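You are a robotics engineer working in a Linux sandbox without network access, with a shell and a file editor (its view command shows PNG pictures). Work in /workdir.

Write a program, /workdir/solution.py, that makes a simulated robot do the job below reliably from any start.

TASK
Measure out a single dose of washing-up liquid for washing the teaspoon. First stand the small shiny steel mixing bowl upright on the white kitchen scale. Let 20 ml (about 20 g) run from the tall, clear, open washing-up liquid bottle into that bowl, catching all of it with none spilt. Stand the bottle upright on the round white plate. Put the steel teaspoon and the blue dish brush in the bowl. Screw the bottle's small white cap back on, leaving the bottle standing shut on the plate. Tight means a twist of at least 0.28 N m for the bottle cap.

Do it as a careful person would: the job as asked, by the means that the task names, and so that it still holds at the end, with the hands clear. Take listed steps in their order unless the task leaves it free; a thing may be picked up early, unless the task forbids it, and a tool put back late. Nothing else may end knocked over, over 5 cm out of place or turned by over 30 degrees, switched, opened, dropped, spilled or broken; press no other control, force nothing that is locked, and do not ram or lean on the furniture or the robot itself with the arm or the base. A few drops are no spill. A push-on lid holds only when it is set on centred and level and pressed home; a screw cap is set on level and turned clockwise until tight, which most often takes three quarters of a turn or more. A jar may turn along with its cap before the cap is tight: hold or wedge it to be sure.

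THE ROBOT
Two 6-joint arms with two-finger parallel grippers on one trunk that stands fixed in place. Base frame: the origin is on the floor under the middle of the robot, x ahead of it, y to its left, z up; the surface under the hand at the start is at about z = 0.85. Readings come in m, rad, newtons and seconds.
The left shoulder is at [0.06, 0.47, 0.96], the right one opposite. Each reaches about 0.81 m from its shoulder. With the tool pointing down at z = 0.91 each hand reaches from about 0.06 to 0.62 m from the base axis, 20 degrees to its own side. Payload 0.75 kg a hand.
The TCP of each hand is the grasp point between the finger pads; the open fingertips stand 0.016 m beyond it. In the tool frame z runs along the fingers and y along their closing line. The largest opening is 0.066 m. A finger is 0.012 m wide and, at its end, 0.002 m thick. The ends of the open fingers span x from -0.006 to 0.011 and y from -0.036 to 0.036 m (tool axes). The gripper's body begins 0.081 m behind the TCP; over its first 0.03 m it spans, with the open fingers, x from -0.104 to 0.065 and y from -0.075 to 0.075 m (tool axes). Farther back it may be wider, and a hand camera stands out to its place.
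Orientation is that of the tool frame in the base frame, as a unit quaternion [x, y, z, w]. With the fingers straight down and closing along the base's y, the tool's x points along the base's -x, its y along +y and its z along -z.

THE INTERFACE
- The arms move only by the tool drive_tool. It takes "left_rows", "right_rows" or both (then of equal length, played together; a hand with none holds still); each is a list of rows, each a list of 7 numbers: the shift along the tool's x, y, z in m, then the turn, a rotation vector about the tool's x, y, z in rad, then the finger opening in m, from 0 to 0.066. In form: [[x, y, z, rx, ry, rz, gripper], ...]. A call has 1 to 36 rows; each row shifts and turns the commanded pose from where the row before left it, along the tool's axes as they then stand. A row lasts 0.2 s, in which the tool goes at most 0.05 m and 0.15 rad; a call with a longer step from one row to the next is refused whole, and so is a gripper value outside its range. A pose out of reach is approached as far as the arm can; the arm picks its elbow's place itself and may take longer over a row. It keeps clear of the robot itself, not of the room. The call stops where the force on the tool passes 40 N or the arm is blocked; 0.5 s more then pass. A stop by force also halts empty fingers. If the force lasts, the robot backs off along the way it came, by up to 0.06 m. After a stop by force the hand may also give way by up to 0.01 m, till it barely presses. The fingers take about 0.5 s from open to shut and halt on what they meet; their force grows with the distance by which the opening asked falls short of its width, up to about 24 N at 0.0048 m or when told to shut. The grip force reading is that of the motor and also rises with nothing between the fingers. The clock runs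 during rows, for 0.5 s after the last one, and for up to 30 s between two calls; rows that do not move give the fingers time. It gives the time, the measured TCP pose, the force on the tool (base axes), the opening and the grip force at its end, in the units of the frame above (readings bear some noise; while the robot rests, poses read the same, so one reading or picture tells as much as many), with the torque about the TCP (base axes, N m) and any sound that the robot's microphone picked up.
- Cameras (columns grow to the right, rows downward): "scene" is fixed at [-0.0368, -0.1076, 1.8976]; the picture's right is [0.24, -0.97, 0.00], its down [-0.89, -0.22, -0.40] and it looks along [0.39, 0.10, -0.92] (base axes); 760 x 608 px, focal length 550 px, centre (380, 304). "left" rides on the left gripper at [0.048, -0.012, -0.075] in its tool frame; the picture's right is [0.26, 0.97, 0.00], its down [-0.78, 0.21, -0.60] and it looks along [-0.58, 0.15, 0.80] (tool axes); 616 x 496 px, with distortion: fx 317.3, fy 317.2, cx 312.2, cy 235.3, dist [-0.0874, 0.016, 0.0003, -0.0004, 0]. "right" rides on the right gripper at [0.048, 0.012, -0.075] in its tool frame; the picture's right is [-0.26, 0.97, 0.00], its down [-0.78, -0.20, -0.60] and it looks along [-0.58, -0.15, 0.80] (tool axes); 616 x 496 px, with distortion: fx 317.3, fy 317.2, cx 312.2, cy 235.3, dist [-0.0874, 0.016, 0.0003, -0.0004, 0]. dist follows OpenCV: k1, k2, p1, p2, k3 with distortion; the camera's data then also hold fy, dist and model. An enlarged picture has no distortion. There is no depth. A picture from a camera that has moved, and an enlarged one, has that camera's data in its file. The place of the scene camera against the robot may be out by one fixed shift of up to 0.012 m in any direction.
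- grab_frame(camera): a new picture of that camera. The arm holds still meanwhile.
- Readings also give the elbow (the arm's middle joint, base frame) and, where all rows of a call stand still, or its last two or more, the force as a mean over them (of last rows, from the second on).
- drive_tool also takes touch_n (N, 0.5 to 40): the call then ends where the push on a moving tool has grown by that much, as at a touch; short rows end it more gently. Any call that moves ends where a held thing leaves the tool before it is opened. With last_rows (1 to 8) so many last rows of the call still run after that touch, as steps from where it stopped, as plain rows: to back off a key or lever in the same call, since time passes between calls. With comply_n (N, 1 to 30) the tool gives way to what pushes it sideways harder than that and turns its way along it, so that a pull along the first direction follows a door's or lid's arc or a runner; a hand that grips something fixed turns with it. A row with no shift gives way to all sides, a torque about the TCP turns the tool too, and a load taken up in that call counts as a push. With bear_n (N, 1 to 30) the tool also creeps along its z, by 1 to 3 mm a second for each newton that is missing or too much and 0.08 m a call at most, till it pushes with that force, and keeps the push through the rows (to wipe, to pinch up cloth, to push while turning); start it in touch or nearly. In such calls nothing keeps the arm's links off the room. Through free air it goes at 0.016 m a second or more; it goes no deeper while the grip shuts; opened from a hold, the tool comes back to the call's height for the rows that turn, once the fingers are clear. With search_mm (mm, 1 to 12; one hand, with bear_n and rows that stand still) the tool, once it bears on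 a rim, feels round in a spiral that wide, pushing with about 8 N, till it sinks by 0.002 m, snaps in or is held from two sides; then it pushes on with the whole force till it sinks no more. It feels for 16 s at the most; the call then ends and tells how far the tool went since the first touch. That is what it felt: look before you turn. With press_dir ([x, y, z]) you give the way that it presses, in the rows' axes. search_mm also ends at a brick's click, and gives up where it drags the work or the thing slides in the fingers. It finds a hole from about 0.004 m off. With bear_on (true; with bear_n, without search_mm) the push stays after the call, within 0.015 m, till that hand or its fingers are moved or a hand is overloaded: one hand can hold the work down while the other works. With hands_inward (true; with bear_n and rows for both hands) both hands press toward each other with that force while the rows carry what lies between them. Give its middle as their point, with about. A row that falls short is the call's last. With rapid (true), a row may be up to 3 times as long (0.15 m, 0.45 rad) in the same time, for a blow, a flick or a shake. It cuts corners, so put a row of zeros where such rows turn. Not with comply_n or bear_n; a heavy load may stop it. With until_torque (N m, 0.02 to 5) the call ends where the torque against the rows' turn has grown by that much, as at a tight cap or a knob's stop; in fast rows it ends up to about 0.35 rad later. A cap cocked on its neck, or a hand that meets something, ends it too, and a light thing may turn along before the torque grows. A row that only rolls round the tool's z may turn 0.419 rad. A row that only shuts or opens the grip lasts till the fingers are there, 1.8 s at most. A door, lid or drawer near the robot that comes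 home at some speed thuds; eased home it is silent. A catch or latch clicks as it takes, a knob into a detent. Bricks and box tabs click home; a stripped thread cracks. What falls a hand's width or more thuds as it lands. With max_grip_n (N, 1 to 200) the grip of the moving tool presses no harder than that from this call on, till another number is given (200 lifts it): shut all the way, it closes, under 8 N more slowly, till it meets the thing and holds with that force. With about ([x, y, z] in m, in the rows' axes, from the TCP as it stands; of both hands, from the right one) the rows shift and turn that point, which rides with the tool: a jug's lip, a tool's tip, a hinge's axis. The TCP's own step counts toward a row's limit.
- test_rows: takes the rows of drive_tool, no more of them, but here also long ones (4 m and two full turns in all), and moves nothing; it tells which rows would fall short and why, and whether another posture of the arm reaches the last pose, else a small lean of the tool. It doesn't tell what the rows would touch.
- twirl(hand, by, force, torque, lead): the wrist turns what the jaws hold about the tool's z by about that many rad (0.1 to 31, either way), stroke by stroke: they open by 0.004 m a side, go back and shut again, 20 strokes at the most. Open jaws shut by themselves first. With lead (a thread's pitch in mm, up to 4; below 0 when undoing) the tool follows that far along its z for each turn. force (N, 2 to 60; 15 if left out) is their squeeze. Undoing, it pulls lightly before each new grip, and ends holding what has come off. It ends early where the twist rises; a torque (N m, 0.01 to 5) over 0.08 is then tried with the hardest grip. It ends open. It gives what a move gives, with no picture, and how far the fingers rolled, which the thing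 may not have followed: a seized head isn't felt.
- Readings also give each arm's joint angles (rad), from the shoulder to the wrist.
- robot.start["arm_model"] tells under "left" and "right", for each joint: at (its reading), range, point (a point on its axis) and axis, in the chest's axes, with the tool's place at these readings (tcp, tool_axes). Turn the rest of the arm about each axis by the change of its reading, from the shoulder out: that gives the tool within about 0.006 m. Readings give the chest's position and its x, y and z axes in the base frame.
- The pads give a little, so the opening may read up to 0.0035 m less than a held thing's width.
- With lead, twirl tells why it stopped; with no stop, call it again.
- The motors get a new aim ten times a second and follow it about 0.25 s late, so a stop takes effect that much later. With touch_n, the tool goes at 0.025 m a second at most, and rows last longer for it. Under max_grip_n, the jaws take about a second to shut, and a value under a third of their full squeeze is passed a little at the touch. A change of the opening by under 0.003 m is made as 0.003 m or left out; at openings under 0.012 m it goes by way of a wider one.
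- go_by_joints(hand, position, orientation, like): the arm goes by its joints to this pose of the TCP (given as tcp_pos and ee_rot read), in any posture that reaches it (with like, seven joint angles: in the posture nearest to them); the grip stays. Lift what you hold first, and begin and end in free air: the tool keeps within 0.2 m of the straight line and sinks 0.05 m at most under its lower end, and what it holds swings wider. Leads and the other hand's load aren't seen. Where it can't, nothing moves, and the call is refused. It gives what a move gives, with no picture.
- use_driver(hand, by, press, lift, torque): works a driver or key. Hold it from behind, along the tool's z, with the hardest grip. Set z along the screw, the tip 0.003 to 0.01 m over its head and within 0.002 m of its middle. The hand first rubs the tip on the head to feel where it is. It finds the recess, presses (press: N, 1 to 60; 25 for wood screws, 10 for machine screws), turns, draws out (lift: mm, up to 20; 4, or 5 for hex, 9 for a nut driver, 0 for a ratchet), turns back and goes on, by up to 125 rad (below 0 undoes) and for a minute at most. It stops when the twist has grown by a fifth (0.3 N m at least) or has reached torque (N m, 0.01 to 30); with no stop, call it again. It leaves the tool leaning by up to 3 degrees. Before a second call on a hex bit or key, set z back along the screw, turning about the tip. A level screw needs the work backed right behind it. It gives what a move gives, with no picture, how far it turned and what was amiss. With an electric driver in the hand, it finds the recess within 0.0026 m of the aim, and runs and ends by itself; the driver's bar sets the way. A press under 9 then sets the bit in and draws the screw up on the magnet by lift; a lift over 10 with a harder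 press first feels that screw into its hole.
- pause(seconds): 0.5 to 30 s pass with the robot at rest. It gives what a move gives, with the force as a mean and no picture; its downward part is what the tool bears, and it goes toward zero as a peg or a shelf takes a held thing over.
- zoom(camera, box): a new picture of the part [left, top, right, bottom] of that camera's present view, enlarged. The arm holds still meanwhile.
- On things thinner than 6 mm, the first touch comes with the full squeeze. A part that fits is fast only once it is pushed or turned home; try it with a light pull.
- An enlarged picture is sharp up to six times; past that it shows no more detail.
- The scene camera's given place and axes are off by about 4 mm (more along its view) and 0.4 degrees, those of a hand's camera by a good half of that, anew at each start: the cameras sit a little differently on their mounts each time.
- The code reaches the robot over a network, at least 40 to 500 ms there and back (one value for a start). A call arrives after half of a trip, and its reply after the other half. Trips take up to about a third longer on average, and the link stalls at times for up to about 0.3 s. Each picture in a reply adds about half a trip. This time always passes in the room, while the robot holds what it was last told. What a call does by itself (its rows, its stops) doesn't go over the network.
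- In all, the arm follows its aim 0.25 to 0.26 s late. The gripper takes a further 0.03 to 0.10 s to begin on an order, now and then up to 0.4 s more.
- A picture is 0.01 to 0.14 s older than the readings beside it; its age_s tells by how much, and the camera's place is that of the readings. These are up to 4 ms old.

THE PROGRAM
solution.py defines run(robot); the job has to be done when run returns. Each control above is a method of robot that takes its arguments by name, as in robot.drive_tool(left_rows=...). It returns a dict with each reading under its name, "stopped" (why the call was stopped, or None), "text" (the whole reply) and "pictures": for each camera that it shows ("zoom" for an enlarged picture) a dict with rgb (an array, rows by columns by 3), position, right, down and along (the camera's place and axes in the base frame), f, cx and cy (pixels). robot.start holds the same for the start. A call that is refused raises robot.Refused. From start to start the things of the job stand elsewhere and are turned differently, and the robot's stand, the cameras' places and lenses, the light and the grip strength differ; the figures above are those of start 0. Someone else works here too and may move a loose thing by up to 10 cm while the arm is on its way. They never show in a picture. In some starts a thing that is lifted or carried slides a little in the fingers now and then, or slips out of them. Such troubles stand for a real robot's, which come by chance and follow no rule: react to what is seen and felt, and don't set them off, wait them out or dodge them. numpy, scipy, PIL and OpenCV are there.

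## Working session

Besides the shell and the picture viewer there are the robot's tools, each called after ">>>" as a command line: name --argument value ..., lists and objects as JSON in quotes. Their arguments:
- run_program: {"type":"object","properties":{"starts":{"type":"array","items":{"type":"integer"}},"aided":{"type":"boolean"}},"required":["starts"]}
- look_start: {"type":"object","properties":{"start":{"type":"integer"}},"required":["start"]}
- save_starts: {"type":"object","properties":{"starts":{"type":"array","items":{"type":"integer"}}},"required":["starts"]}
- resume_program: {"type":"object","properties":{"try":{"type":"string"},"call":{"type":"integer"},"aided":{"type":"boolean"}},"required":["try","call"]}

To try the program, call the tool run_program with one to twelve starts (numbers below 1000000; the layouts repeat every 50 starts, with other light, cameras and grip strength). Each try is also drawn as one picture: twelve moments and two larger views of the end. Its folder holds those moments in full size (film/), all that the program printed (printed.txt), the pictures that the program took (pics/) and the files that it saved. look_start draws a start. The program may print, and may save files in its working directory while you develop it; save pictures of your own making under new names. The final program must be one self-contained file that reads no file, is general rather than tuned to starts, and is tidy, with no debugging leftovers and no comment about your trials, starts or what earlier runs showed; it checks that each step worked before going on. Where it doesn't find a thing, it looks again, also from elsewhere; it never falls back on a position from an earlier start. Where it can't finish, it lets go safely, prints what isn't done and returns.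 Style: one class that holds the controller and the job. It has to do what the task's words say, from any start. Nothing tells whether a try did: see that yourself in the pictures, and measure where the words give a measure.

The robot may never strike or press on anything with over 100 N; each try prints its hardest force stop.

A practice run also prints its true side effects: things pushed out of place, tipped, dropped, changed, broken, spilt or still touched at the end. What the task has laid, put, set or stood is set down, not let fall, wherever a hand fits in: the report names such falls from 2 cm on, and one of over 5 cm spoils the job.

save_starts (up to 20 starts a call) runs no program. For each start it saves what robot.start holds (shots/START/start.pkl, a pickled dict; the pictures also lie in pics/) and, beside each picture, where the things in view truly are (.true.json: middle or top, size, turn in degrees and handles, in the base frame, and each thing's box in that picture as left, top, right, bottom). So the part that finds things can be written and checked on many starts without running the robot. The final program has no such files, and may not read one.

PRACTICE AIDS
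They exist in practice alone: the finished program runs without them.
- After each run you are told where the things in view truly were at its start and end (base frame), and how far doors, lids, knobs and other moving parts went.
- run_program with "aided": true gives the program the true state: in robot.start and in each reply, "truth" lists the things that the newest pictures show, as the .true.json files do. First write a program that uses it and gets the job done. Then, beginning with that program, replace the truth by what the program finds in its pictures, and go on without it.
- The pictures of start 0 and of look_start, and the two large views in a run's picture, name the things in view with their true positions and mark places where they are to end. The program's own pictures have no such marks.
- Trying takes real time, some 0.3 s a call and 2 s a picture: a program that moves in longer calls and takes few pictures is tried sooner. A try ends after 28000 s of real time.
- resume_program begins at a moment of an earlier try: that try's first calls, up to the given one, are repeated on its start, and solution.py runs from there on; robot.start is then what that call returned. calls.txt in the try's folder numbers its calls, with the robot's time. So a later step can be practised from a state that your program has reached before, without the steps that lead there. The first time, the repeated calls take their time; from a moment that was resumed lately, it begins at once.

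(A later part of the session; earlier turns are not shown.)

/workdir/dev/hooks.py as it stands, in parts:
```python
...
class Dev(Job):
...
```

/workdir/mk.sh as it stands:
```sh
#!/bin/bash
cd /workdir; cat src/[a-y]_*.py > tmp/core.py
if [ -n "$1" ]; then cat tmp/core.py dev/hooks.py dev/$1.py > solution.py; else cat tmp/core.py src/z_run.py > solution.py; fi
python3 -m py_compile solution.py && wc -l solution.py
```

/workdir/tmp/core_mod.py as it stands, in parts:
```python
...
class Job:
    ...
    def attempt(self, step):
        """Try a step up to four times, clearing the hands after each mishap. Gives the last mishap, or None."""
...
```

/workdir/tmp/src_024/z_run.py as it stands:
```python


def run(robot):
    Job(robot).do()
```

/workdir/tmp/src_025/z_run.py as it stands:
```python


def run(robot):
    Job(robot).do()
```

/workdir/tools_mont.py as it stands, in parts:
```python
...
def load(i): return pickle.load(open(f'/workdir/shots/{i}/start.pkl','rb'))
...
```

```bash
cd /workdir && cat dev/x7.py; grep SAVED runs/026_start101/log.txt runs/025_start68/log.txt; cat > dev/x9.py <<'E'
STATES={401:'026_start101/state_stand_bottle',356:'025_start68/state_stand_bottle'}
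def run(robot):
    t=robot.start['time_s']
    import pickle
    best=min(STATES.values(),key=lambda f: np.abs(np.array(pickle.load(open('/workdir/runs/'+f+'.pkl','rb'))['cameras']['scene']['position'])-SC[0]).sum()) if 0 else STATE
    s=Dev(robot,best); s.nstep=s.skip=1; s.skip=0
    for step in (s.put_spoon_in,):
        print(s.attempt(step))
    print('g',s.weight,' '.join(s.notes)[:400])
E
cat > dev/x9.py <<'E'
def run(robot):
    s=Dev(robot,'026_start101/state_stand_bottle'); s.nstep=1; s.skip=0
    print(s.attempt(s.put_spoon_in))
    print('g',s.weight,' '.join(s.notes)[:400])
E
./mk.sh x9
```

```text
def run(robot):
    play(Truth(robot))
runs/026_start101/log.txt:[55 95.2 r213] SAVED survey at call 55
runs/026_start101/log.txt:[79 152.7 r273] SAVED stand_bowl at call 79
runs/026_start101/log.txt:[123 227.6 r387] SAVED prepare at call 123
runs/026_start101/log.txt:[205 364.6 r1205] SAVED dose at call 205
runs/026_start101/log.txt:[229 401.1 r1269] SAVED stand_bottle at call 229
runs/026_start101/log.txt:[331 612.2 r1619] SAVED put_spoon_in at call 331
runs/026_start101/log.txt:[357 661.9 r1701] SAVED put_brush_in at call 357
runs/026_start101/log.txt:[449 806.2 r1997] SAVED shut_bottle at call 449
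runs/026_start101/log.txt:[461 842.9 r2050] SAVED return_plate at call 461
runs/025_start68/log.txt:[55 77.4 r176] SAVED survey at call 55
runs/025_start68/log.txt:[83 125.7 r247] SAVED stand_bowl at call 83
runs/025_start68/log.txt:[119 183.8 r342] SAVED prepare at call 119
runs/025_start68/log.txt:[219 322.5 r1562] SAVED dose at call 219
runs/025_start68/log.txt:[245 356.2 r1620] SAVED stand_bottle at call 245
runs/025_start68/log.txt:[276 404.9 r1677] SAVED put_spoon_in at call 276
runs/025_start68/log.txt:[302 447.7 r1727] SAVED put_brush_in at call 302
runs/025_start68/log.txt:[396 568.2 r1895] SAVED shut_bottle at call 396
runs/025_start68/log.txt:[408 603.8 r1930] SAVED return_plate at call 408
1779 solution.py
```

>>> resume_program --try "026_start101" --call 229 --aided true

```text
start 101: the program ran to its end; ended at 454 s after 29 calls; force stops 0; side effects: plate was pushed out of place; picture: runs/027_start101/film.png
truly, at the start (base frame, m): steel mixing bowl middle [0.56, 0.28, 0.9], turned -90.0 degrees; kitchen scale pan top [0.618, 0.07, 0.868], turned -90.0 degrees; washing-up liquid bottle middle [0.663, -0.125, 0.997], turned -166.0 degrees; side plate middle [0.504, -0.39, 0.86], turned -83.0 degrees; teaspoon middle [0.386, -0.039, 0.857], turned 48.0 degrees; dish brush middle [0.367, 0.188, 0.87], turned -88.0 degrees
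truly, at the end (base frame, m): steel mixing bowl middle [0.625, 0.071, 0.918], turned -106.0 degrees; kitchen scale pan top [0.618, 0.07, 0.868], turned -90.0 degrees; washing-up liquid bottle middle [0.383, -0.252, 1.003], turned -65.0 degrees; side plate middle [0.388, -0.248, 0.86], turned -89.0 degrees; teaspoon middle [0.638, 0.058, 0.898], turned 133.0 degrees; dish brush middle [0.367, 0.188, 0.87], turned -88.0 degrees
truly, parts that move: kitchen scale tare button slides from 0 (shut) to 2 (open) mm: -0 at the start, -0 to -0 on the way, -0 at the end; left hot plate heat dial turns from 210 (shut) to 0 (open) degrees: 210 at the start, 210 to 210 on the way, 210 at the end; right hot plate heat dial turns from 210 (shut) to 0 (open) degrees: 210 at the start, 210 to 210 on the way, 210 at the end; timer dial turns from 0 (shut) to 355 (open) degrees: 0 at the start, 0 to 0 on the way, 0 at the end
None
g 218
```

```bash
cd /workdir && cut -c1-200 runs/027_start101/log.txt | head -40
```

```text
[229 401.8 r0] ==== STEP put_spoon_in
[230 401.8 r1] LOCATE spoon scene fit 0.65 OK [ 0.3882 -0.0352  0.85    0.8455] moved 0.0 off [2.2 3.8] 0.4 v230_scene.pkl 1.4s
[230 401.8 r1]   choose cost 1.71 best 0.00 126 q [ 0.97  0.78  0.87  0.3   1.21 -1.36] room 0.019 0.0s
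[230 401.8 r1]   choose cost 1.71 best 0.00 126 q [ 0.97  0.78  0.87  0.3   1.21 -1.36] room 0.019 0.0s
[231 409.8 r8]   drive 31 l p [ 0.3635 -0.0614  0.9255] err [ 3.9  1.  -0.8] [ 0.6 -0.7  0.3] q [ 0.97  0.78  0.85  0.28  1.22 -1.35] F [-16.8, 23.6, -2.9] T [0.38, 0.09, -0.1] gap 0.0659 0
[233 411.0 r11] LOCATE spoon left fit 0.55 OK [ 0.3878 -0.0356  0.85    0.853 ] moved 0.6 off [1.8 3.4] 0.9 v233_left.pkl 0.1s
[234 413.4 r13]   drive 5 l p [ 0.3615 -0.0642  0.8906] err [ 2.1 -1.3  5.3] [-0.3 -0.8  0.1] q [ 0.97  0.8   0.95  0.3   1.1  -1.38] F [3.4, -4.1, 6.8] T [0.32, 0.14, -0.1] gap 0.0246 0
[235 414.5 r14]   drive 1 l p [ 0.359  -0.0632  0.8834] err [-0.4 -0.2  0.1] [-0.  -0.4  0.1] q [ 0.97  0.8   0.97  0.3   1.09 -1.38] F [4.3, -6.0, 5.9] T [0.36, 0.14, -0.1] gap 0.0246 0
[236 415.5 r15]   drive 1 l p [ 0.3589 -0.0633  0.8814] err [-0.3  0.1  1.5] [-0.1 -0.1 -0.1] q [ 0.97  0.8   0.97  0.31  1.08 -1.39] F [4.5, -5.5, 6.3] T [0.34, 0.14, -0.1] gap 0.0246 0
[237 416.5 r16]   drive 1 l p [ 0.3588 -0.0634  0.8795] err [-0.4 -0.1  2.5] [-0.1 -0.2  0. ] q [ 0.97  0.8   0.98  0.31  1.07 -1.39] F [3.6, -5.8, 6.3] T [0.36, 0.17, -0.14] gap 0.0246 0
[238 417.5 r16]   drive 1 l p [ 0.3583 -0.063   0.8766] err [-1.   0.2  2.6] [-0.1 -0.3 -0.1] q [ 0.97  0.8   0.99  0.31  1.06 -1.39] F [3.6, -4.6, 6.4] T [0.35, 0.15, -0.11] gap 0.0246 0
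[239 418.5 r17]   drive 1 l p [ 0.3588 -0.0633  0.8725] err [-0.5 -0.1  1.4] [-0.2 -0.3  0. ] q [ 0.97  0.81  0.99  0.31  1.05 -1.39] F [4.3, -5.2, 6.6] T [0.36, 0.12, -0.14] gap 0.0246 0
[240 419.5 r18]   drive 1 l p [ 0.3588 -0.0634  0.8707] err [-0.6 -0.3  2.6] [-0.1 -0.4  0.1] q [ 0.97  0.81  0.99  0.31  1.05 -1.39] F [3.5, -4.4, 9.3] T [0.47, 0.18, -0.16] gap 0.0245 0
[241 420.5 r19]   drive 1 l p [ 0.3591 -0.0635  0.8707] err [-0.3 -0.5  5.5] [-0.4 -0.3  0.2] q [ 0.97  0.81  0.99  0.32  1.05 -1.4 ] F [1.4, 0.0, 12.4] T [0.13, -0.09, 0.04] gap 0.0248 0
[242 421.5 r20]   drive 1 l p [ 0.3589 -0.0635  0.8707] err [-0.5 -0.4  8.4] [-0.3 -0.3 -0.1] q [ 0.97  0.81  0.99  0.32  1.05 -1.4 ] F [-2.0, 5.2, 10.2] T [0.49, 0.23, -0.16] gap 0.0245 0
[243 423.0 r22]   fingers 0 l p [ 0.3579 -0.0639  0.8692]  q [ 0.97  0.81  0.99  0.32  1.05 -1.4 ] F [-1.5, 2.0, 10.2] T [0.36, 0.16, -0.14] gap 0.0067 33
[244 424.8 r25]   drive 5 l p [ 0.3565 -0.0624  0.9205] err [-2.3  1.  -5.1] [0.9 0.2 0.2] q [ 0.98  0.77  0.89  0.29  1.2  -1.34] F [-0.7, 1.7, -9.8] T [-0.35, -0.1, 0.05] gap 0.0067 33
[244 424.8 r25]   choose cost 3.35 best 2.72 3918 q [ 0.57  0.69  0.92  0.41  0.52 -0.57] room 0.012 0.4s
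[245 429.2 r31]   drive 14 l p [0.6295 0.0504 1.0369] err [-3.1 -3.8 -1.1] [ 0.6  0.5 -0.6] q [ 0.58  0.7   0.91  0.4   0.54 -0.56] F [-3.8, 2.7, 2.9] T [0.16, 0.33, -0.19] gap 0.0067 33
[246 429.2 r32] LOCATE bowl scene fit 0.67 OK [ 0.6248  0.0766  0.868  -0.3521] moved 0.5 off [-0.2  5.6]  v246_scene.pkl 1.3s
[247 432.3 r36]   drive 9 l p [0.6564 0.0359 0.9761] err [-0.9 -1.6  3.1] [-0.2 -0.1 -0.1] q [ 0.57  0.88  0.79  0.45  0.47 -0.61] F [-27.3, 15.4, -0.9] T [0.08, 0.18, -0.09] gap 0.0067 33
[248 433.4 r37]   drive 1 l p [0.6579 0.0369 0.975 ] err [ 0.3 -0.8  2.5] [ 0.  -0.3  0.3] q [ 0.57  0.88  0.79  0.44  0.46 -0.6 ] F [-13.0, 8.6, 0.9] T [-0.14, -0.1, 0.09] gap 0.0067 33
[249 435.0 r40]   drive 4 l p [0.6581 0.0367 0.96  ] err [ 0.8 -0.8  2. ] [ 0.1 -0.5 -0. ] q [ 0.57  0.89  0.82  0.49  0.43 -0.66] F [-3.3, 0.9, 3.8] T [-0.03, -0.01, 0.05] gap 0.0067 32
[250 436.9 r45]   fingers 0.0227 l p [0.6572 0.0368 0.9574]  q [ 0.57  0.89  0.82  0.49  0.43 -0.66] F [-16.2, 8.0, -2.8] T [-0.21, -0.28, 0.15] gap 0.0227 0
[251 439.3 r47]   drive 8 l p [0.6317 0.0536 1.033 ] err [-1. -1. -5.] [0.7 1.2 0. ] q [ 0.57  0.71  0.91  0.39  0.54 -0.54] F [27.2, -16.5, 0.7] T [-0.24, -0.24, 0.15] gap 0.0227 0
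[251 439.3 r47]   choose cost 0.00 best 0.00 4 q [ 0.75  0.15  1.5  -0.02  1.32  0.1 ] room 0.122 0.0s
[252 442.2 r50]   drive 10 l p [0.3802 0.1746 1.0258] err [-3.3  0.2 -2.2] [ 0.1  0.7 -0.1] q [ 0.75  0.15  1.5  -0.01  1.33  0.09] F [15.2, -12.6, 3.7] T [-0.29, -0.15, 0.0] gap 0.0658 0
[257 447.2 r58] WEIGH 218 q6 0.86
[258 454.0 r64]   drive 27 l p [0.2013 0.6276 1.1571] err [ 1.3 -2.4 -2.9] [-1.5 -0.7 -1.7] q [-0.86 -0.42  1.66  0.03  1.92 -0.03] F [8.8, 8.3, 9.2] T [0.27, -0.1, 0.08] gap 0.0658 0
[258 454.0 r64] SAVED put_spoon_in at call 258
```

```bash
cd /workdir && cat > dev/x9.py <<'E'
def run(robot):
    s=Dev(robot,'026_start101/state_stand_bottle'); s.nstep=1; s.skip=0; s.in_step['left']=False
    print(s.attempt(s.put_spoon_in))
    print('g',s.weight,' '.join(s.notes)[:400])
E
./mk.sh x9
```

```text
1779 solution.py
```

>>> resume_program --try "026_start101" --call 245 --aided true

```text
start 101: the program ran to its end; ended at 622 s after 86 calls; force stops 0; side effects: plate was pushed out of place; picture: runs/028_start101/film.png
truly, at the start (base frame, m): steel mixing bowl middle [0.56, 0.28, 0.9], turned -90.0 degrees; kitchen scale pan top [0.618, 0.07, 0.868], turned -90.0 degrees; washing-up liquid bottle middle [0.663, -0.125, 0.997], turned -166.0 degrees; side plate middle [0.504, -0.39, 0.86], turned -83.0 degrees; teaspoon middle [0.386, -0.039, 0.857], turned 48.0 degrees; dish brush middle [0.367, 0.188, 0.87], turned -88.0 degrees
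truly, at the end (base frame, m): steel mixing bowl middle [0.625, 0.071, 0.918], turned -106.0 degrees; kitchen scale pan top [0.618, 0.07, 0.868], turned -90.0 degrees; washing-up liquid bottle middle [0.383, -0.252, 1.003], turned -65.0 degrees; side plate middle [0.388, -0.248, 0.86], turned -89.0 degrees; teaspoon middle [0.64, 0.053, 0.9], turned 163.0 degrees; dish brush middle [0.367, 0.188, 0.87], turned -88.0 degrees
truly, parts that move: kitchen scale tare button slides from 0 (shut) to 2 (open) mm: -0 at the start, -0 to -0 on the way, -0 at the end; left hot plate heat dial turns from 210 (shut) to 0 (open) degrees: 210 at the start, 210 to 210 on the way, 210 at the end; right hot plate heat dial turns from 210 (shut) to 0 (open) degrees: 210 at the start, 210 to 210 on the way, 210 at the end; timer dial turns from 0 (shut) to 355 (open) degrees: 0 at the start, 0 to 0 on the way, 0 at the end
None
g 218 search:spoon/scene search:spoon/scene search:spoon/scene search:spoon/scene search:spoon/scene
```

```bash
cd /workdir && grep -v "choose" runs/028_start101/log.txt | cut -c1-200 | head -110
```

```text
[229 433.9 r0] ==== STEP put_spoon_in
[230 433.9 r2] LOCATE spoon scene fit 0.10 LOW [ 0.3918 -0.024   0.85    0.8517] moved 11.8 off [-64.2  65. ] -1.2 v230_scene.pkl 1.5s
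[230 433.9 r2] SEARCH spoon scene
[232 433.9 r16] LOCATE spoon scene fit 0.55 OK [ 0.459  -0.084   0.85    0.8455] moved 1.6 off [3. 5.] -1.6 v232_scene.pkl 6.5s
[234 451.5 r26]   drive 31 l p [ 0.4574 -0.07    0.9224] err [ 1.   4.9 -6.1] [0.9 0.2 0.4] q [ 0.87  0.85  0.81  0.26  0.93 -1.42] F [-19.0, 23.4, -1.9] T [0.34, 0.13, -0.06] gap 0.0400 0
[236 452.9 r29] LOCATE spoon left fit 0.34 LOW [ 0.4594 -0.0792  0.85    0.8387] moved 4.8 off [3.4 9.8] -1.9 v236_left.pkl 0.1s
[237 452.9 r30] LOCATE spoon scene fit 0.16 LOW [ 0.4442 -0.0804  0.85    0.8537] moved 15.2 off [-11.8   8.6] -1.1 v237_scene.pkl 1.4s
[237 452.9 r30] SEARCH spoon scene
[239 452.9 r44] LOCATE spoon scene fit 0.38 ok [0.6374 0.4912 0.85   1.744 ] moved 9.2 off [181.4 580.2] 49.9 v239_scene.pkl 6.5s
[240 452.9 r46] LOCATE spoon scene fit 0.39 ok [0.635 0.399 0.85  1.728] moved 6.0 off [179. 488.] 49.0 v240_scene.pkl 1.3s
[241 452.9 r47] LOCATE spoon scene fit 0.29 LOW [ 0.7462 -0.458   0.85   -1.5883] moved 5.4 off [ 290.2 -369. ] -141.0 v241_scene.pkl 1.5s
[242 452.9 r48] LOCATE spoon scene fit 0.39 ok [0.6352 0.3974 0.85   1.731 ] moved 3.9 off [179.2 486.4] 49.2 v242_scene.pkl 1.4s
[243 452.9 r50] LOCATE spoon scene fit 0.29 LOW [ 0.3428 -0.4138  0.85   -1.6872] moved 7.4 off [-113.2 -324.8] -146.7 v243_scene.pkl 1.3s
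[244 452.9 r51] LOCATE spoon scene fit 0.27 LOW [ 0.3446 -0.4814  0.85   -1.5398] moved 15.8 off [-111.4 -392.4] -138.2 v244_scene.pkl 1.3s
[245 452.9 r52] LOCATE spoon scene fit 0.25 LOW [ 0.3456 -0.5648  0.85   -1.4836] moved 4.1 off [-110.4 -475.8] -135.0 v245_scene.pkl 1.3s
[246 471.9 r60]   drive 32 l p [0.202  0.6277 1.1592] err [ 2.  -2.3 -0.8] [-0.4  0.  -0.6] q [-0.84 -0.42  1.65  0.    1.92 -0.  ] F [7.5, 8.1, 9.9] T [0.17, -0.3, -0.05] gap 0.0400 0
[246 471.9 r60] SEARCH spoon scene
[248 471.9 r75] LOCATE spoon scene fit 0.55 OK [ 0.459  -0.084   0.85    0.8455] moved 1.6 off [3. 5.] -1.6 v248_scene.pkl 7.0s
[249 486.6 r82]   drive 30 l p [ 0.4559 -0.0765  0.9255] err [-0.5 -1.6 -3.1] [0.4 0.4 0.2] q [ 0.88  0.87  0.76  0.26  0.95 -1.41] F [-20.1, 24.8, -2.6] T [0.21, 0.31, -0.05] gap 0.0400 0
[250 488.4 r83]   drive 5 l p [ 0.457  -0.076   0.8897] err [ 0.6 -1.1  2.1] [-0.4 -0.4 -0.2] q [ 0.88  0.88  0.87  0.3   0.82 -1.47] F [4.3, -5.9, 6.5] T [0.33, 0.19, -0.12] gap 0.0251 0
[251 489.4 r84]   drive 1 l p [ 0.4561 -0.074   0.8826] err [-0.3  0.9 -3. ] [-0.1 -0.1  0.2] q [ 0.88  0.88  0.89  0.3   0.81 -1.47] F [7.5, -9.2, 4.7] T [0.21, 0.33, -0.11] gap 0.0251 0
[252 490.5 r85]   drive 1 l p [ 0.4564 -0.0736  0.8852] err [-0.6  1.4 -0.4] [0.4 0.3 0.3] q [ 0.88  0.88  0.88  0.29  0.82 -1.46] F [-17.9, 22.5, -1.5] T [-0.28, -0.19, 0.07] gap 0.0251 0
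[253 491.5 r86]   drive 1 l p [ 0.4571 -0.0743  0.8835] err [ 0.3 -0.6  1.8] [-0.4 -0.3  0.1] q [ 0.88  0.88  0.88  0.3   0.81 -1.46] F [5.8, -7.6, 6.1] T [0.35, 0.18, -0.13] gap 0.0251 0
[254 492.5 r87]   drive 1 l p [ 0.4567 -0.0742  0.8802] err [-0.1 -0.3  1.3] [-0.3 -0.3 -0. ] q [ 0.88  0.88  0.9   0.3   0.8  -1.47] F [7.1, -7.3, 6.4] T [0.34, 0.19, -0.07] gap 0.0251 0
[255 493.5 r88]   drive 1 l p [ 0.4569 -0.0744  0.8772] err [ 0.2 -0.4  1.2] [-0.3 -0.2  0.1] q [ 0.88  0.89  0.9   0.3   0.79 -1.47] F [-2.0, 2.4, 4.2] T [0.38, 0.21, -0.12] gap 0.0251 0
[256 494.6 r89]   drive 1 l p [ 0.4569 -0.0746  0.8752] err [ 0.3 -0.4  2.1] [-0.2 -0.2  0.1] q [ 0.88  0.89  0.9   0.3   0.79 -1.47] F [-1.5, 2.7, 4.2] T [0.37, 0.2, -0.12] gap 0.0251 0
[257 495.6 r90]   drive 1 l p [ 0.4577 -0.0753  0.8744] err [ 1.1 -0.9  4.1] [-0.6 -0.4  0.2] q [ 0.88  0.89  0.9   0.31  0.78 -1.47] F [3.5, -5.4, 5.4] T [0.35, 0.2, -0.13] gap 0.0251 0
[258 496.6 r91]   drive 1 l p [ 0.4575 -0.0754  0.873 ] err [ 0.9 -0.8  5.6] [-0.5 -0.4  0.3] q [ 0.88  0.9   0.9   0.31  0.78 -1.48] F [-1.4, 2.8, 8.7] T [0.47, 0.22, -0.14] gap 0.0251 0
[259 497.6 r92]   drive 1 l p [ 0.4577 -0.0757  0.8728] err [ 1.2 -1.   8.4] [-0.5 -0.6  0.1] q [ 0.88  0.9   0.9   0.31  0.77 -1.48] F [-3.3, 4.5, 8.6] T [0.25, 0.12, -0.04] gap 0.0251 1
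[260 499.0 r94]   fingers 0 l p [ 0.4582 -0.0764  0.8717]  q [ 0.88  0.9   0.9   0.31  0.76 -1.48] F [3.0, -2.8, 8.2] T [0.14, 0.27, -0.14] gap 0.0015 34
[261 501.0 r96]   drive 5 l p [ 0.4576 -0.0754  0.9222] err [-0.   0.3 -5.6] [0.5 0.4 0.1] q [ 0.88  0.86  0.79  0.27  0.92 -1.42] F [-2.2, 2.3, -9.7] T [-0.26, -0.12, 0.08] gap 0.0015 33
[262 503.3 r98]   drive 7 l p [ 0.4037 -0.0178  0.9198] err [-0.4  0.3 -3. ] [0.1 0.  0.2] q [ 0.89  0.54  1.39  0.35  0.64 -1.53] F [15.5, -18.2, -2.2] T [0.32, 0.14, -0.12] gap 0.0015 33
[263 504.7 r99]   drive 3 l p [ 0.403  -0.0179  0.8897] err [-1.2  0.1  2.9] [-0.2 -0.5 -0. ] q [ 0.89  0.57  1.44  0.4   0.55 -1.59] F [2.7, -2.5, 6.1] T [0.28, 0.21, -0.19] gap 0.0015 33
[264 505.7 r100]   drive 1 l p [ 0.4024 -0.0175  0.884 ] err [-1.7  1.2 -2.3] [ 0.2 -0.2 -0.1] q [ 0.89  0.58  1.44  0.4   0.55 -1.59] F [-13.5, 15.5, 0.5] T [-0.25, -0.22, 0.13] gap 0.0015 33
[265 506.7 r100]   drive 1 l p [ 0.4023 -0.018   0.8845] err [-1.9  0.7 -2.2] [ 0.3  0.  -0.2] q [ 0.89  0.58  1.44  0.4   0.56 -1.59] F [-13.9, 16.8, -0.2] T [-0.25, -0.2, 0.14] gap 0.0015 33
[266 507.7 r101]   drive 1 l p [ 0.4031 -0.0183  0.8855] err [-1.2  0.5 -0.6] [0.  0.2 0.1] q [ 0.89  0.58  1.43  0.4   0.56 -1.59] F [-13.8, 16.2, 0.5] T [-0.17, -0.34, 0.01] gap 0.0015 33
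[267 508.7 r102]   drive 1 l p [ 0.404  -0.0181  0.8839] err [0.5 0.8 1.1] [ 0.   0.2 -0.3] q [ 0.89  0.59  1.43  0.41  0.56 -1.61] F [0.8, -1.9, 4.9] T [0.32, 0.21, -0.17] gap 0.0015 33
[268 509.7 r103]   drive 1 l p [ 0.4041 -0.018   0.8814] err [0.4 0.6 1.6] [-0.2  0.  -0.2] q [ 0.89  0.59  1.44  0.42  0.55 -1.61] F [4.3, -3.8, 7.2] T [0.32, 0.21, -0.14] gap 0.0015 33
[269 510.7 r104]   drive 1 l p [ 0.4039 -0.0177  0.8788] err [0.1 0.7 2. ] [-0.   0.2 -0.2] q [ 0.89  0.6   1.44  0.42  0.55 -1.62] F [2.5, -3.8, 6.8] T [0.32, 0.23, -0.17] gap 0.0015 33
[270 511.7 r105]   drive 1 l p [ 0.4039 -0.018   0.8756] err [-0.1  0.2  1.8] [ 0.   0.3 -0.3] q [ 0.89  0.6   1.44  0.43  0.54 -1.62] F [3.2, -3.6, 6.4] T [0.29, 0.23, -0.16] gap 0.0015 33
[271 512.7 r105]   drive 1 l p [ 0.4042 -0.0179  0.8722] err [0.1 0.1 1.4] [-0.1  0.3 -0.2] q [ 0.88  0.61  1.45  0.44  0.53 -1.63] F [2.3, -4.7, 6.2] T [0.26, 0.19, -0.18] gap 0.0015 33
[272 514.5 r107]   fingers 0.0235 l p [ 0.4046 -0.0183  0.8728]  q [ 0.88  0.61  1.45  0.44  0.53 -1.63] F [-0.1, 0.4, -0.8] T [-0.1, -0.04, 0.04] gap 0.0234 0
[273 516.4 r108]   drive 5 l p [ 0.4043 -0.0175  0.9275] err [-0.3  0.8 -0.3] [0.2 0.1 0.1] q [ 0.88  0.53  1.38  0.36  0.66 -1.53] F [-1.1, 1.6, -10.1] T [-0.27, -0.19, 0.14] gap 0.0237 0
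[274 523.1 r112]   drive 29 l p [0.2031 0.6291 1.1632] err [ 3.1 -0.9  3.2] [ 0.7 -0.4 -0.2] q [-0.84 -0.43  1.64 -0.    1.92  0.01] F [8.4, 7.8, 10.0] T [0.25, -0.32, -0.03] gap 0.0237 0
[275 530.0 r116]   drive 30 l p [ 0.3749 -0.0536  0.9261] err [-1.8 -0.2 -0.2] [0.3 0.2 0. ] q [ 0.94  0.79  0.84  0.3   1.24 -1.38] F [-18.0, 24.2, -2.9] T [0.21, 0.02, -0.03] gap 0.0659 0
[277 531.4 r119] LOCATE spoon left fit 0.24 LOW [ 0.4042 -0.0311  0.85    0.8359] moved 4.9 off [ 8.2 -1.1] -27.1 v277_left.pkl 0.2s
[278 531.4 r120] LOCATE spoon scene fit 0.08 LOW [ 0.4126 -0.0187  0.85    0.6346] moved 10.5 off [16.6 11.3] -38.6 v278_scene.pkl 1.4s
[278 531.4 r120] SEARCH spoon scene
[280 531.4 r142] LOCATE spoon scene fit 0.37 ok [0.637  0.4908 0.85   1.7303] moved 9.7 off [241.  520.8] 24.1 v280_scene.pkl 7.9s
[281 531.4 r144] LOCATE spoon scene fit 0.25 LOW [ 0.3456 -0.564   0.85   -1.4791] moved 7.2 off [ -50.4 -534. ] -159.7 v281_scene.pkl 1.3s
[282 531.4 r145] LOCATE spoon scene fit 0.42 ok [ 0.6418  0.3492  0.85   -1.4428] moved 10.9 off [245.8 379.2] -157.7 v282_scene.pkl 1.4s
[283 531.4 r146] LOCATE spoon scene fit 0.29 LOW [ 0.3428 -0.4138  0.85   -1.6872] moved 7.4 off [ -53.2 -383.8] -171.7 v283_scene.pkl 1.3s
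[284 531.4 r148] LOCATE spoon scene fit 0.30 LOW [ 0.7264 -0.4598  0.85    1.4612] moved 12.9 off [ 330.4 -429.8] 8.7 v284_scene.pkl 1.3s
[285 531.4 r149] LOCATE spoon scene fit 0.29 LOW [ 0.7462 -0.4584  0.85   -1.5815] moved 5.1 off [ 350.2 -428.4] -165.6 v285_scene.pkl 1.3s
[286 531.4 r150] LOCATE spoon scene fit 0.33 LOW [ 0.6532  0.4478  0.85   -1.4548] moved 16.4 off [257.2 477.8] -158.4 v286_scene.pkl 1.3s
[287 558.4 r155]   drive 31 l p [0.1993 0.63   1.1616] err [-0.7  0.   1.6] [ 0.2 -0.3 -0.1] q [-0.86 -0.43  1.65  0.    1.92 -0.01] F [8.1, 7.5, 10.2] T [0.15, -0.3, -0.06] gap 0.0659 0
[287 558.4 r155] SEARCH spoon scene
[289 558.4 r178] LOCATE spoon scene fit 0.57 OK [ 0.3972 -0.0252  0.85    1.3   ] moved 1.3 off [1.2 4.8] -0.5 v289_scene.pkl 8.2s
[290 579.9 r183]   drive 30 l p [ 0.3866 -0.0589  0.9227] err [-0.5  2.7 -1.6] [ 0.4 -0.1 -0.1] q [ 0.89  0.82  0.83  0.44  1.21 -1.05] F [-18.5, 22.5, -3.2] T [0.22, 0.08, -0.12] gap 0.0659 0
[292 581.2 r184] LOCATE spoon left fit 0.53 OK [ 0.3956 -0.0272  0.85    1.3571] moved 2.6 off [-0.4  2.8] 2.8 v292_left.pkl 0.1s
[293 583.5 r186]   drive 5 l p [ 0.3866 -0.062   0.8821] err [-1.   2.  -1.2] [ 0.2  0.1 -0.2] q [ 0.9   0.84  0.93  0.46  1.07 -1.05] F [5.7, -5.0, 6.4] T [0.31, 0.17, -0.18] gap 0.0246 0
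[294 584.7 r186]   drive 1 l p [ 0.387  -0.0639  0.8802] err [-0.6  0.1 -1.1] [-0.1  0.3  0.1] q [ 0.9   0.85  0.93  0.46  1.07 -1.05] F [-15.9, 20.9, -0.3] T [0.08, -0.07, -0.03] gap 0.0246 0
[295 585.8 r187]   drive 1 l p [ 0.3867 -0.0639  0.876 ] err [-0.7  0.2 -0.4] [-0.1 -0.1  0. ] q [ 0.9   0.85  0.94  0.47  1.05 -1.06] F [5.5, -5.7, 4.2] T [0.31, 0.18, -0.18] gap 0.0246 0
[296 586.8 r188]   drive 1 l p [ 0.3863 -0.0637  0.8741] err [-1.1  0.4  0.4] [-0.1 -0.1  0.1] q [ 0.9   0.85  0.94  0.47  1.05 -1.06] F [3.6, -2.9, 5.4] T [0.29, 0.21, -0.19] gap 0.0246 0
[297 587.8 r188]   drive 1 l p [ 0.3853 -0.0633  0.8693] err [-2.2  0.8 -1.6] [ 0.1  0.1 -0.2] q [ 0.9   0.86  0.95  0.47  1.05 -1.06] F [-9.7, 12.1, 1.2] T [-0.12, -0.24, 0.16] gap 0.0246 0
[298 588.8 r189]   drive 1 l p [ 0.385  -0.0632  0.8685] err [-2.4  0.9  0.3] [ 0.2  0.3 -0.2] q [ 0.9   0.86  0.94  0.47  1.05 -1.07] F [-4.4, 8.2, 4.5] T [0.22, 0.22, -0.16] gap 0.0246 0
[299 589.8 r190]   drive 1 l p [ 0.3854 -0.0634  0.8685] err [-2.1  0.7  3. ] [ 0.1  0.3 -0.2] q [ 0.9   0.86  0.94  0.47  1.05 -1.07] F [-1.7, 4.4, 8.4] T [0.35, 0.18, -0.16] gap 0.0242 0
[300 590.8 r191]   drive 1 l p [ 0.386  -0.0638  0.8684] err [-1.6  0.3  5.6] [-0.   0.4 -0.1] q [ 0.9   0.86  0.95  0.47  1.04 -1.07] F [3.2, -1.1, 10.8] T [0.43, 0.14, -0.14] gap 0.0241 0
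[301 592.3 r192]   fingers 0 l p [ 0.3883 -0.0646  0.8686]  q [ 0.89  0.86  0.95  0.48  1.03 -1.08] F [5.0, -4.8, 8.4] T [0.24, 0.08, -0.16] gap 0.0069 33
[302 594.3 r193]   drive 5 l p [ 0.3853 -0.065   0.9234] err [-0.7 -1.1 -0.1] [-0.1 -0.1 -0. ] q [ 0.9   0.82  0.84  0.44  1.17 -0.99] F [-1.7, 1.6, -9.1] T [-0.33, -0.1, 0.13] gap 0.0069 33
[303 598.5 r197]   drive 14 l p [0.6378 0.0638 1.017 ] err [-1.5  1.9  1.7] [ 0.2  0.5 -0.3] q [0.59 0.71 0.92 0.14 0.53 0.3 ] F [5.5, -3.4, 6.9] T [0.14, 0.34, -0.03] gap 0.0067 34
[304 598.5 r198] LOCATE bowl scene fit 0.68 OK [ 0.6248  0.0766  0.868  -0.3521] moved 0.5 off [-0.2  5.6]  v304_scene.pkl 1.2s
[305 601.6 r201]   drive 9 l p [0.6647 0.0447 0.9494] err [ 0.8 -0.6 -0.9] [-0.4  0.2  0.2] q [0.6  0.92 0.77 0.14 0.46 0.3 ] F [-27.2, 18.6, 0.1] T [0.26, 0.28, -0.07] gap 0.0067 33
[306 603.0 r202]   drive 3 l p [0.6638 0.0448 0.9352] err [-0.  -0.5 -0.1] [-0.  -0.1 -0.3] q [0.6  0.93 0.81 0.16 0.42 0.27] F [8.6, -6.5, 4.3] T [0.26, 0.25, -0.07] gap 0.0067 33
[307 604.4 r205]   fingers 0.0227 l p [0.6632 0.0447 0.9344]  q [0.6  0.93 0.81 0.16 0.42 0.27] F [-0.1, -0.7, 3.6] T [0.15, 0.1, -0.02] gap 0.0227 0
[308 606.8 r207]   drive 8 l p [0.641  0.0634 1.0145] err [ 1.7  1.  -0.9] [-0.1  0.2  0. ] q [0.59 0.72 0.92 0.14 0.52 0.3 ] F [27.9, -18.8, 0.6] T [-0.22, -0.21, 0.02] gap 0.0227 0
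[309 610.0 r209]   drive 11 l p [0.385  0.1737 1.0295] err [ 1.5 -0.7  1.5] [-0.1 -0.1  0. ] q [ 0.75  0.15  1.49 -0.02  1.32  0.09] F [13.9, -12.5, 3.1] T [-0.31, -0.17, 0.01] gap 0.0659 0
[314 615.0 r214] WEIGH 218 q6 0.98
[315 621.7 r219]   drive 27 l p [0.2011 0.6305 1.1589] err [ 1.1  0.5 -1.1] [-0.2 -0.2 -0.3] q [-0.85 -0.42  1.65  0.    1.91 -0.01] F [8.4, 9.3, 9.9] T [0.31, -0.18, 0.05] gap 0.0659 0
[315 621.7 r219] SAVED put_spoon_in at call 315
```

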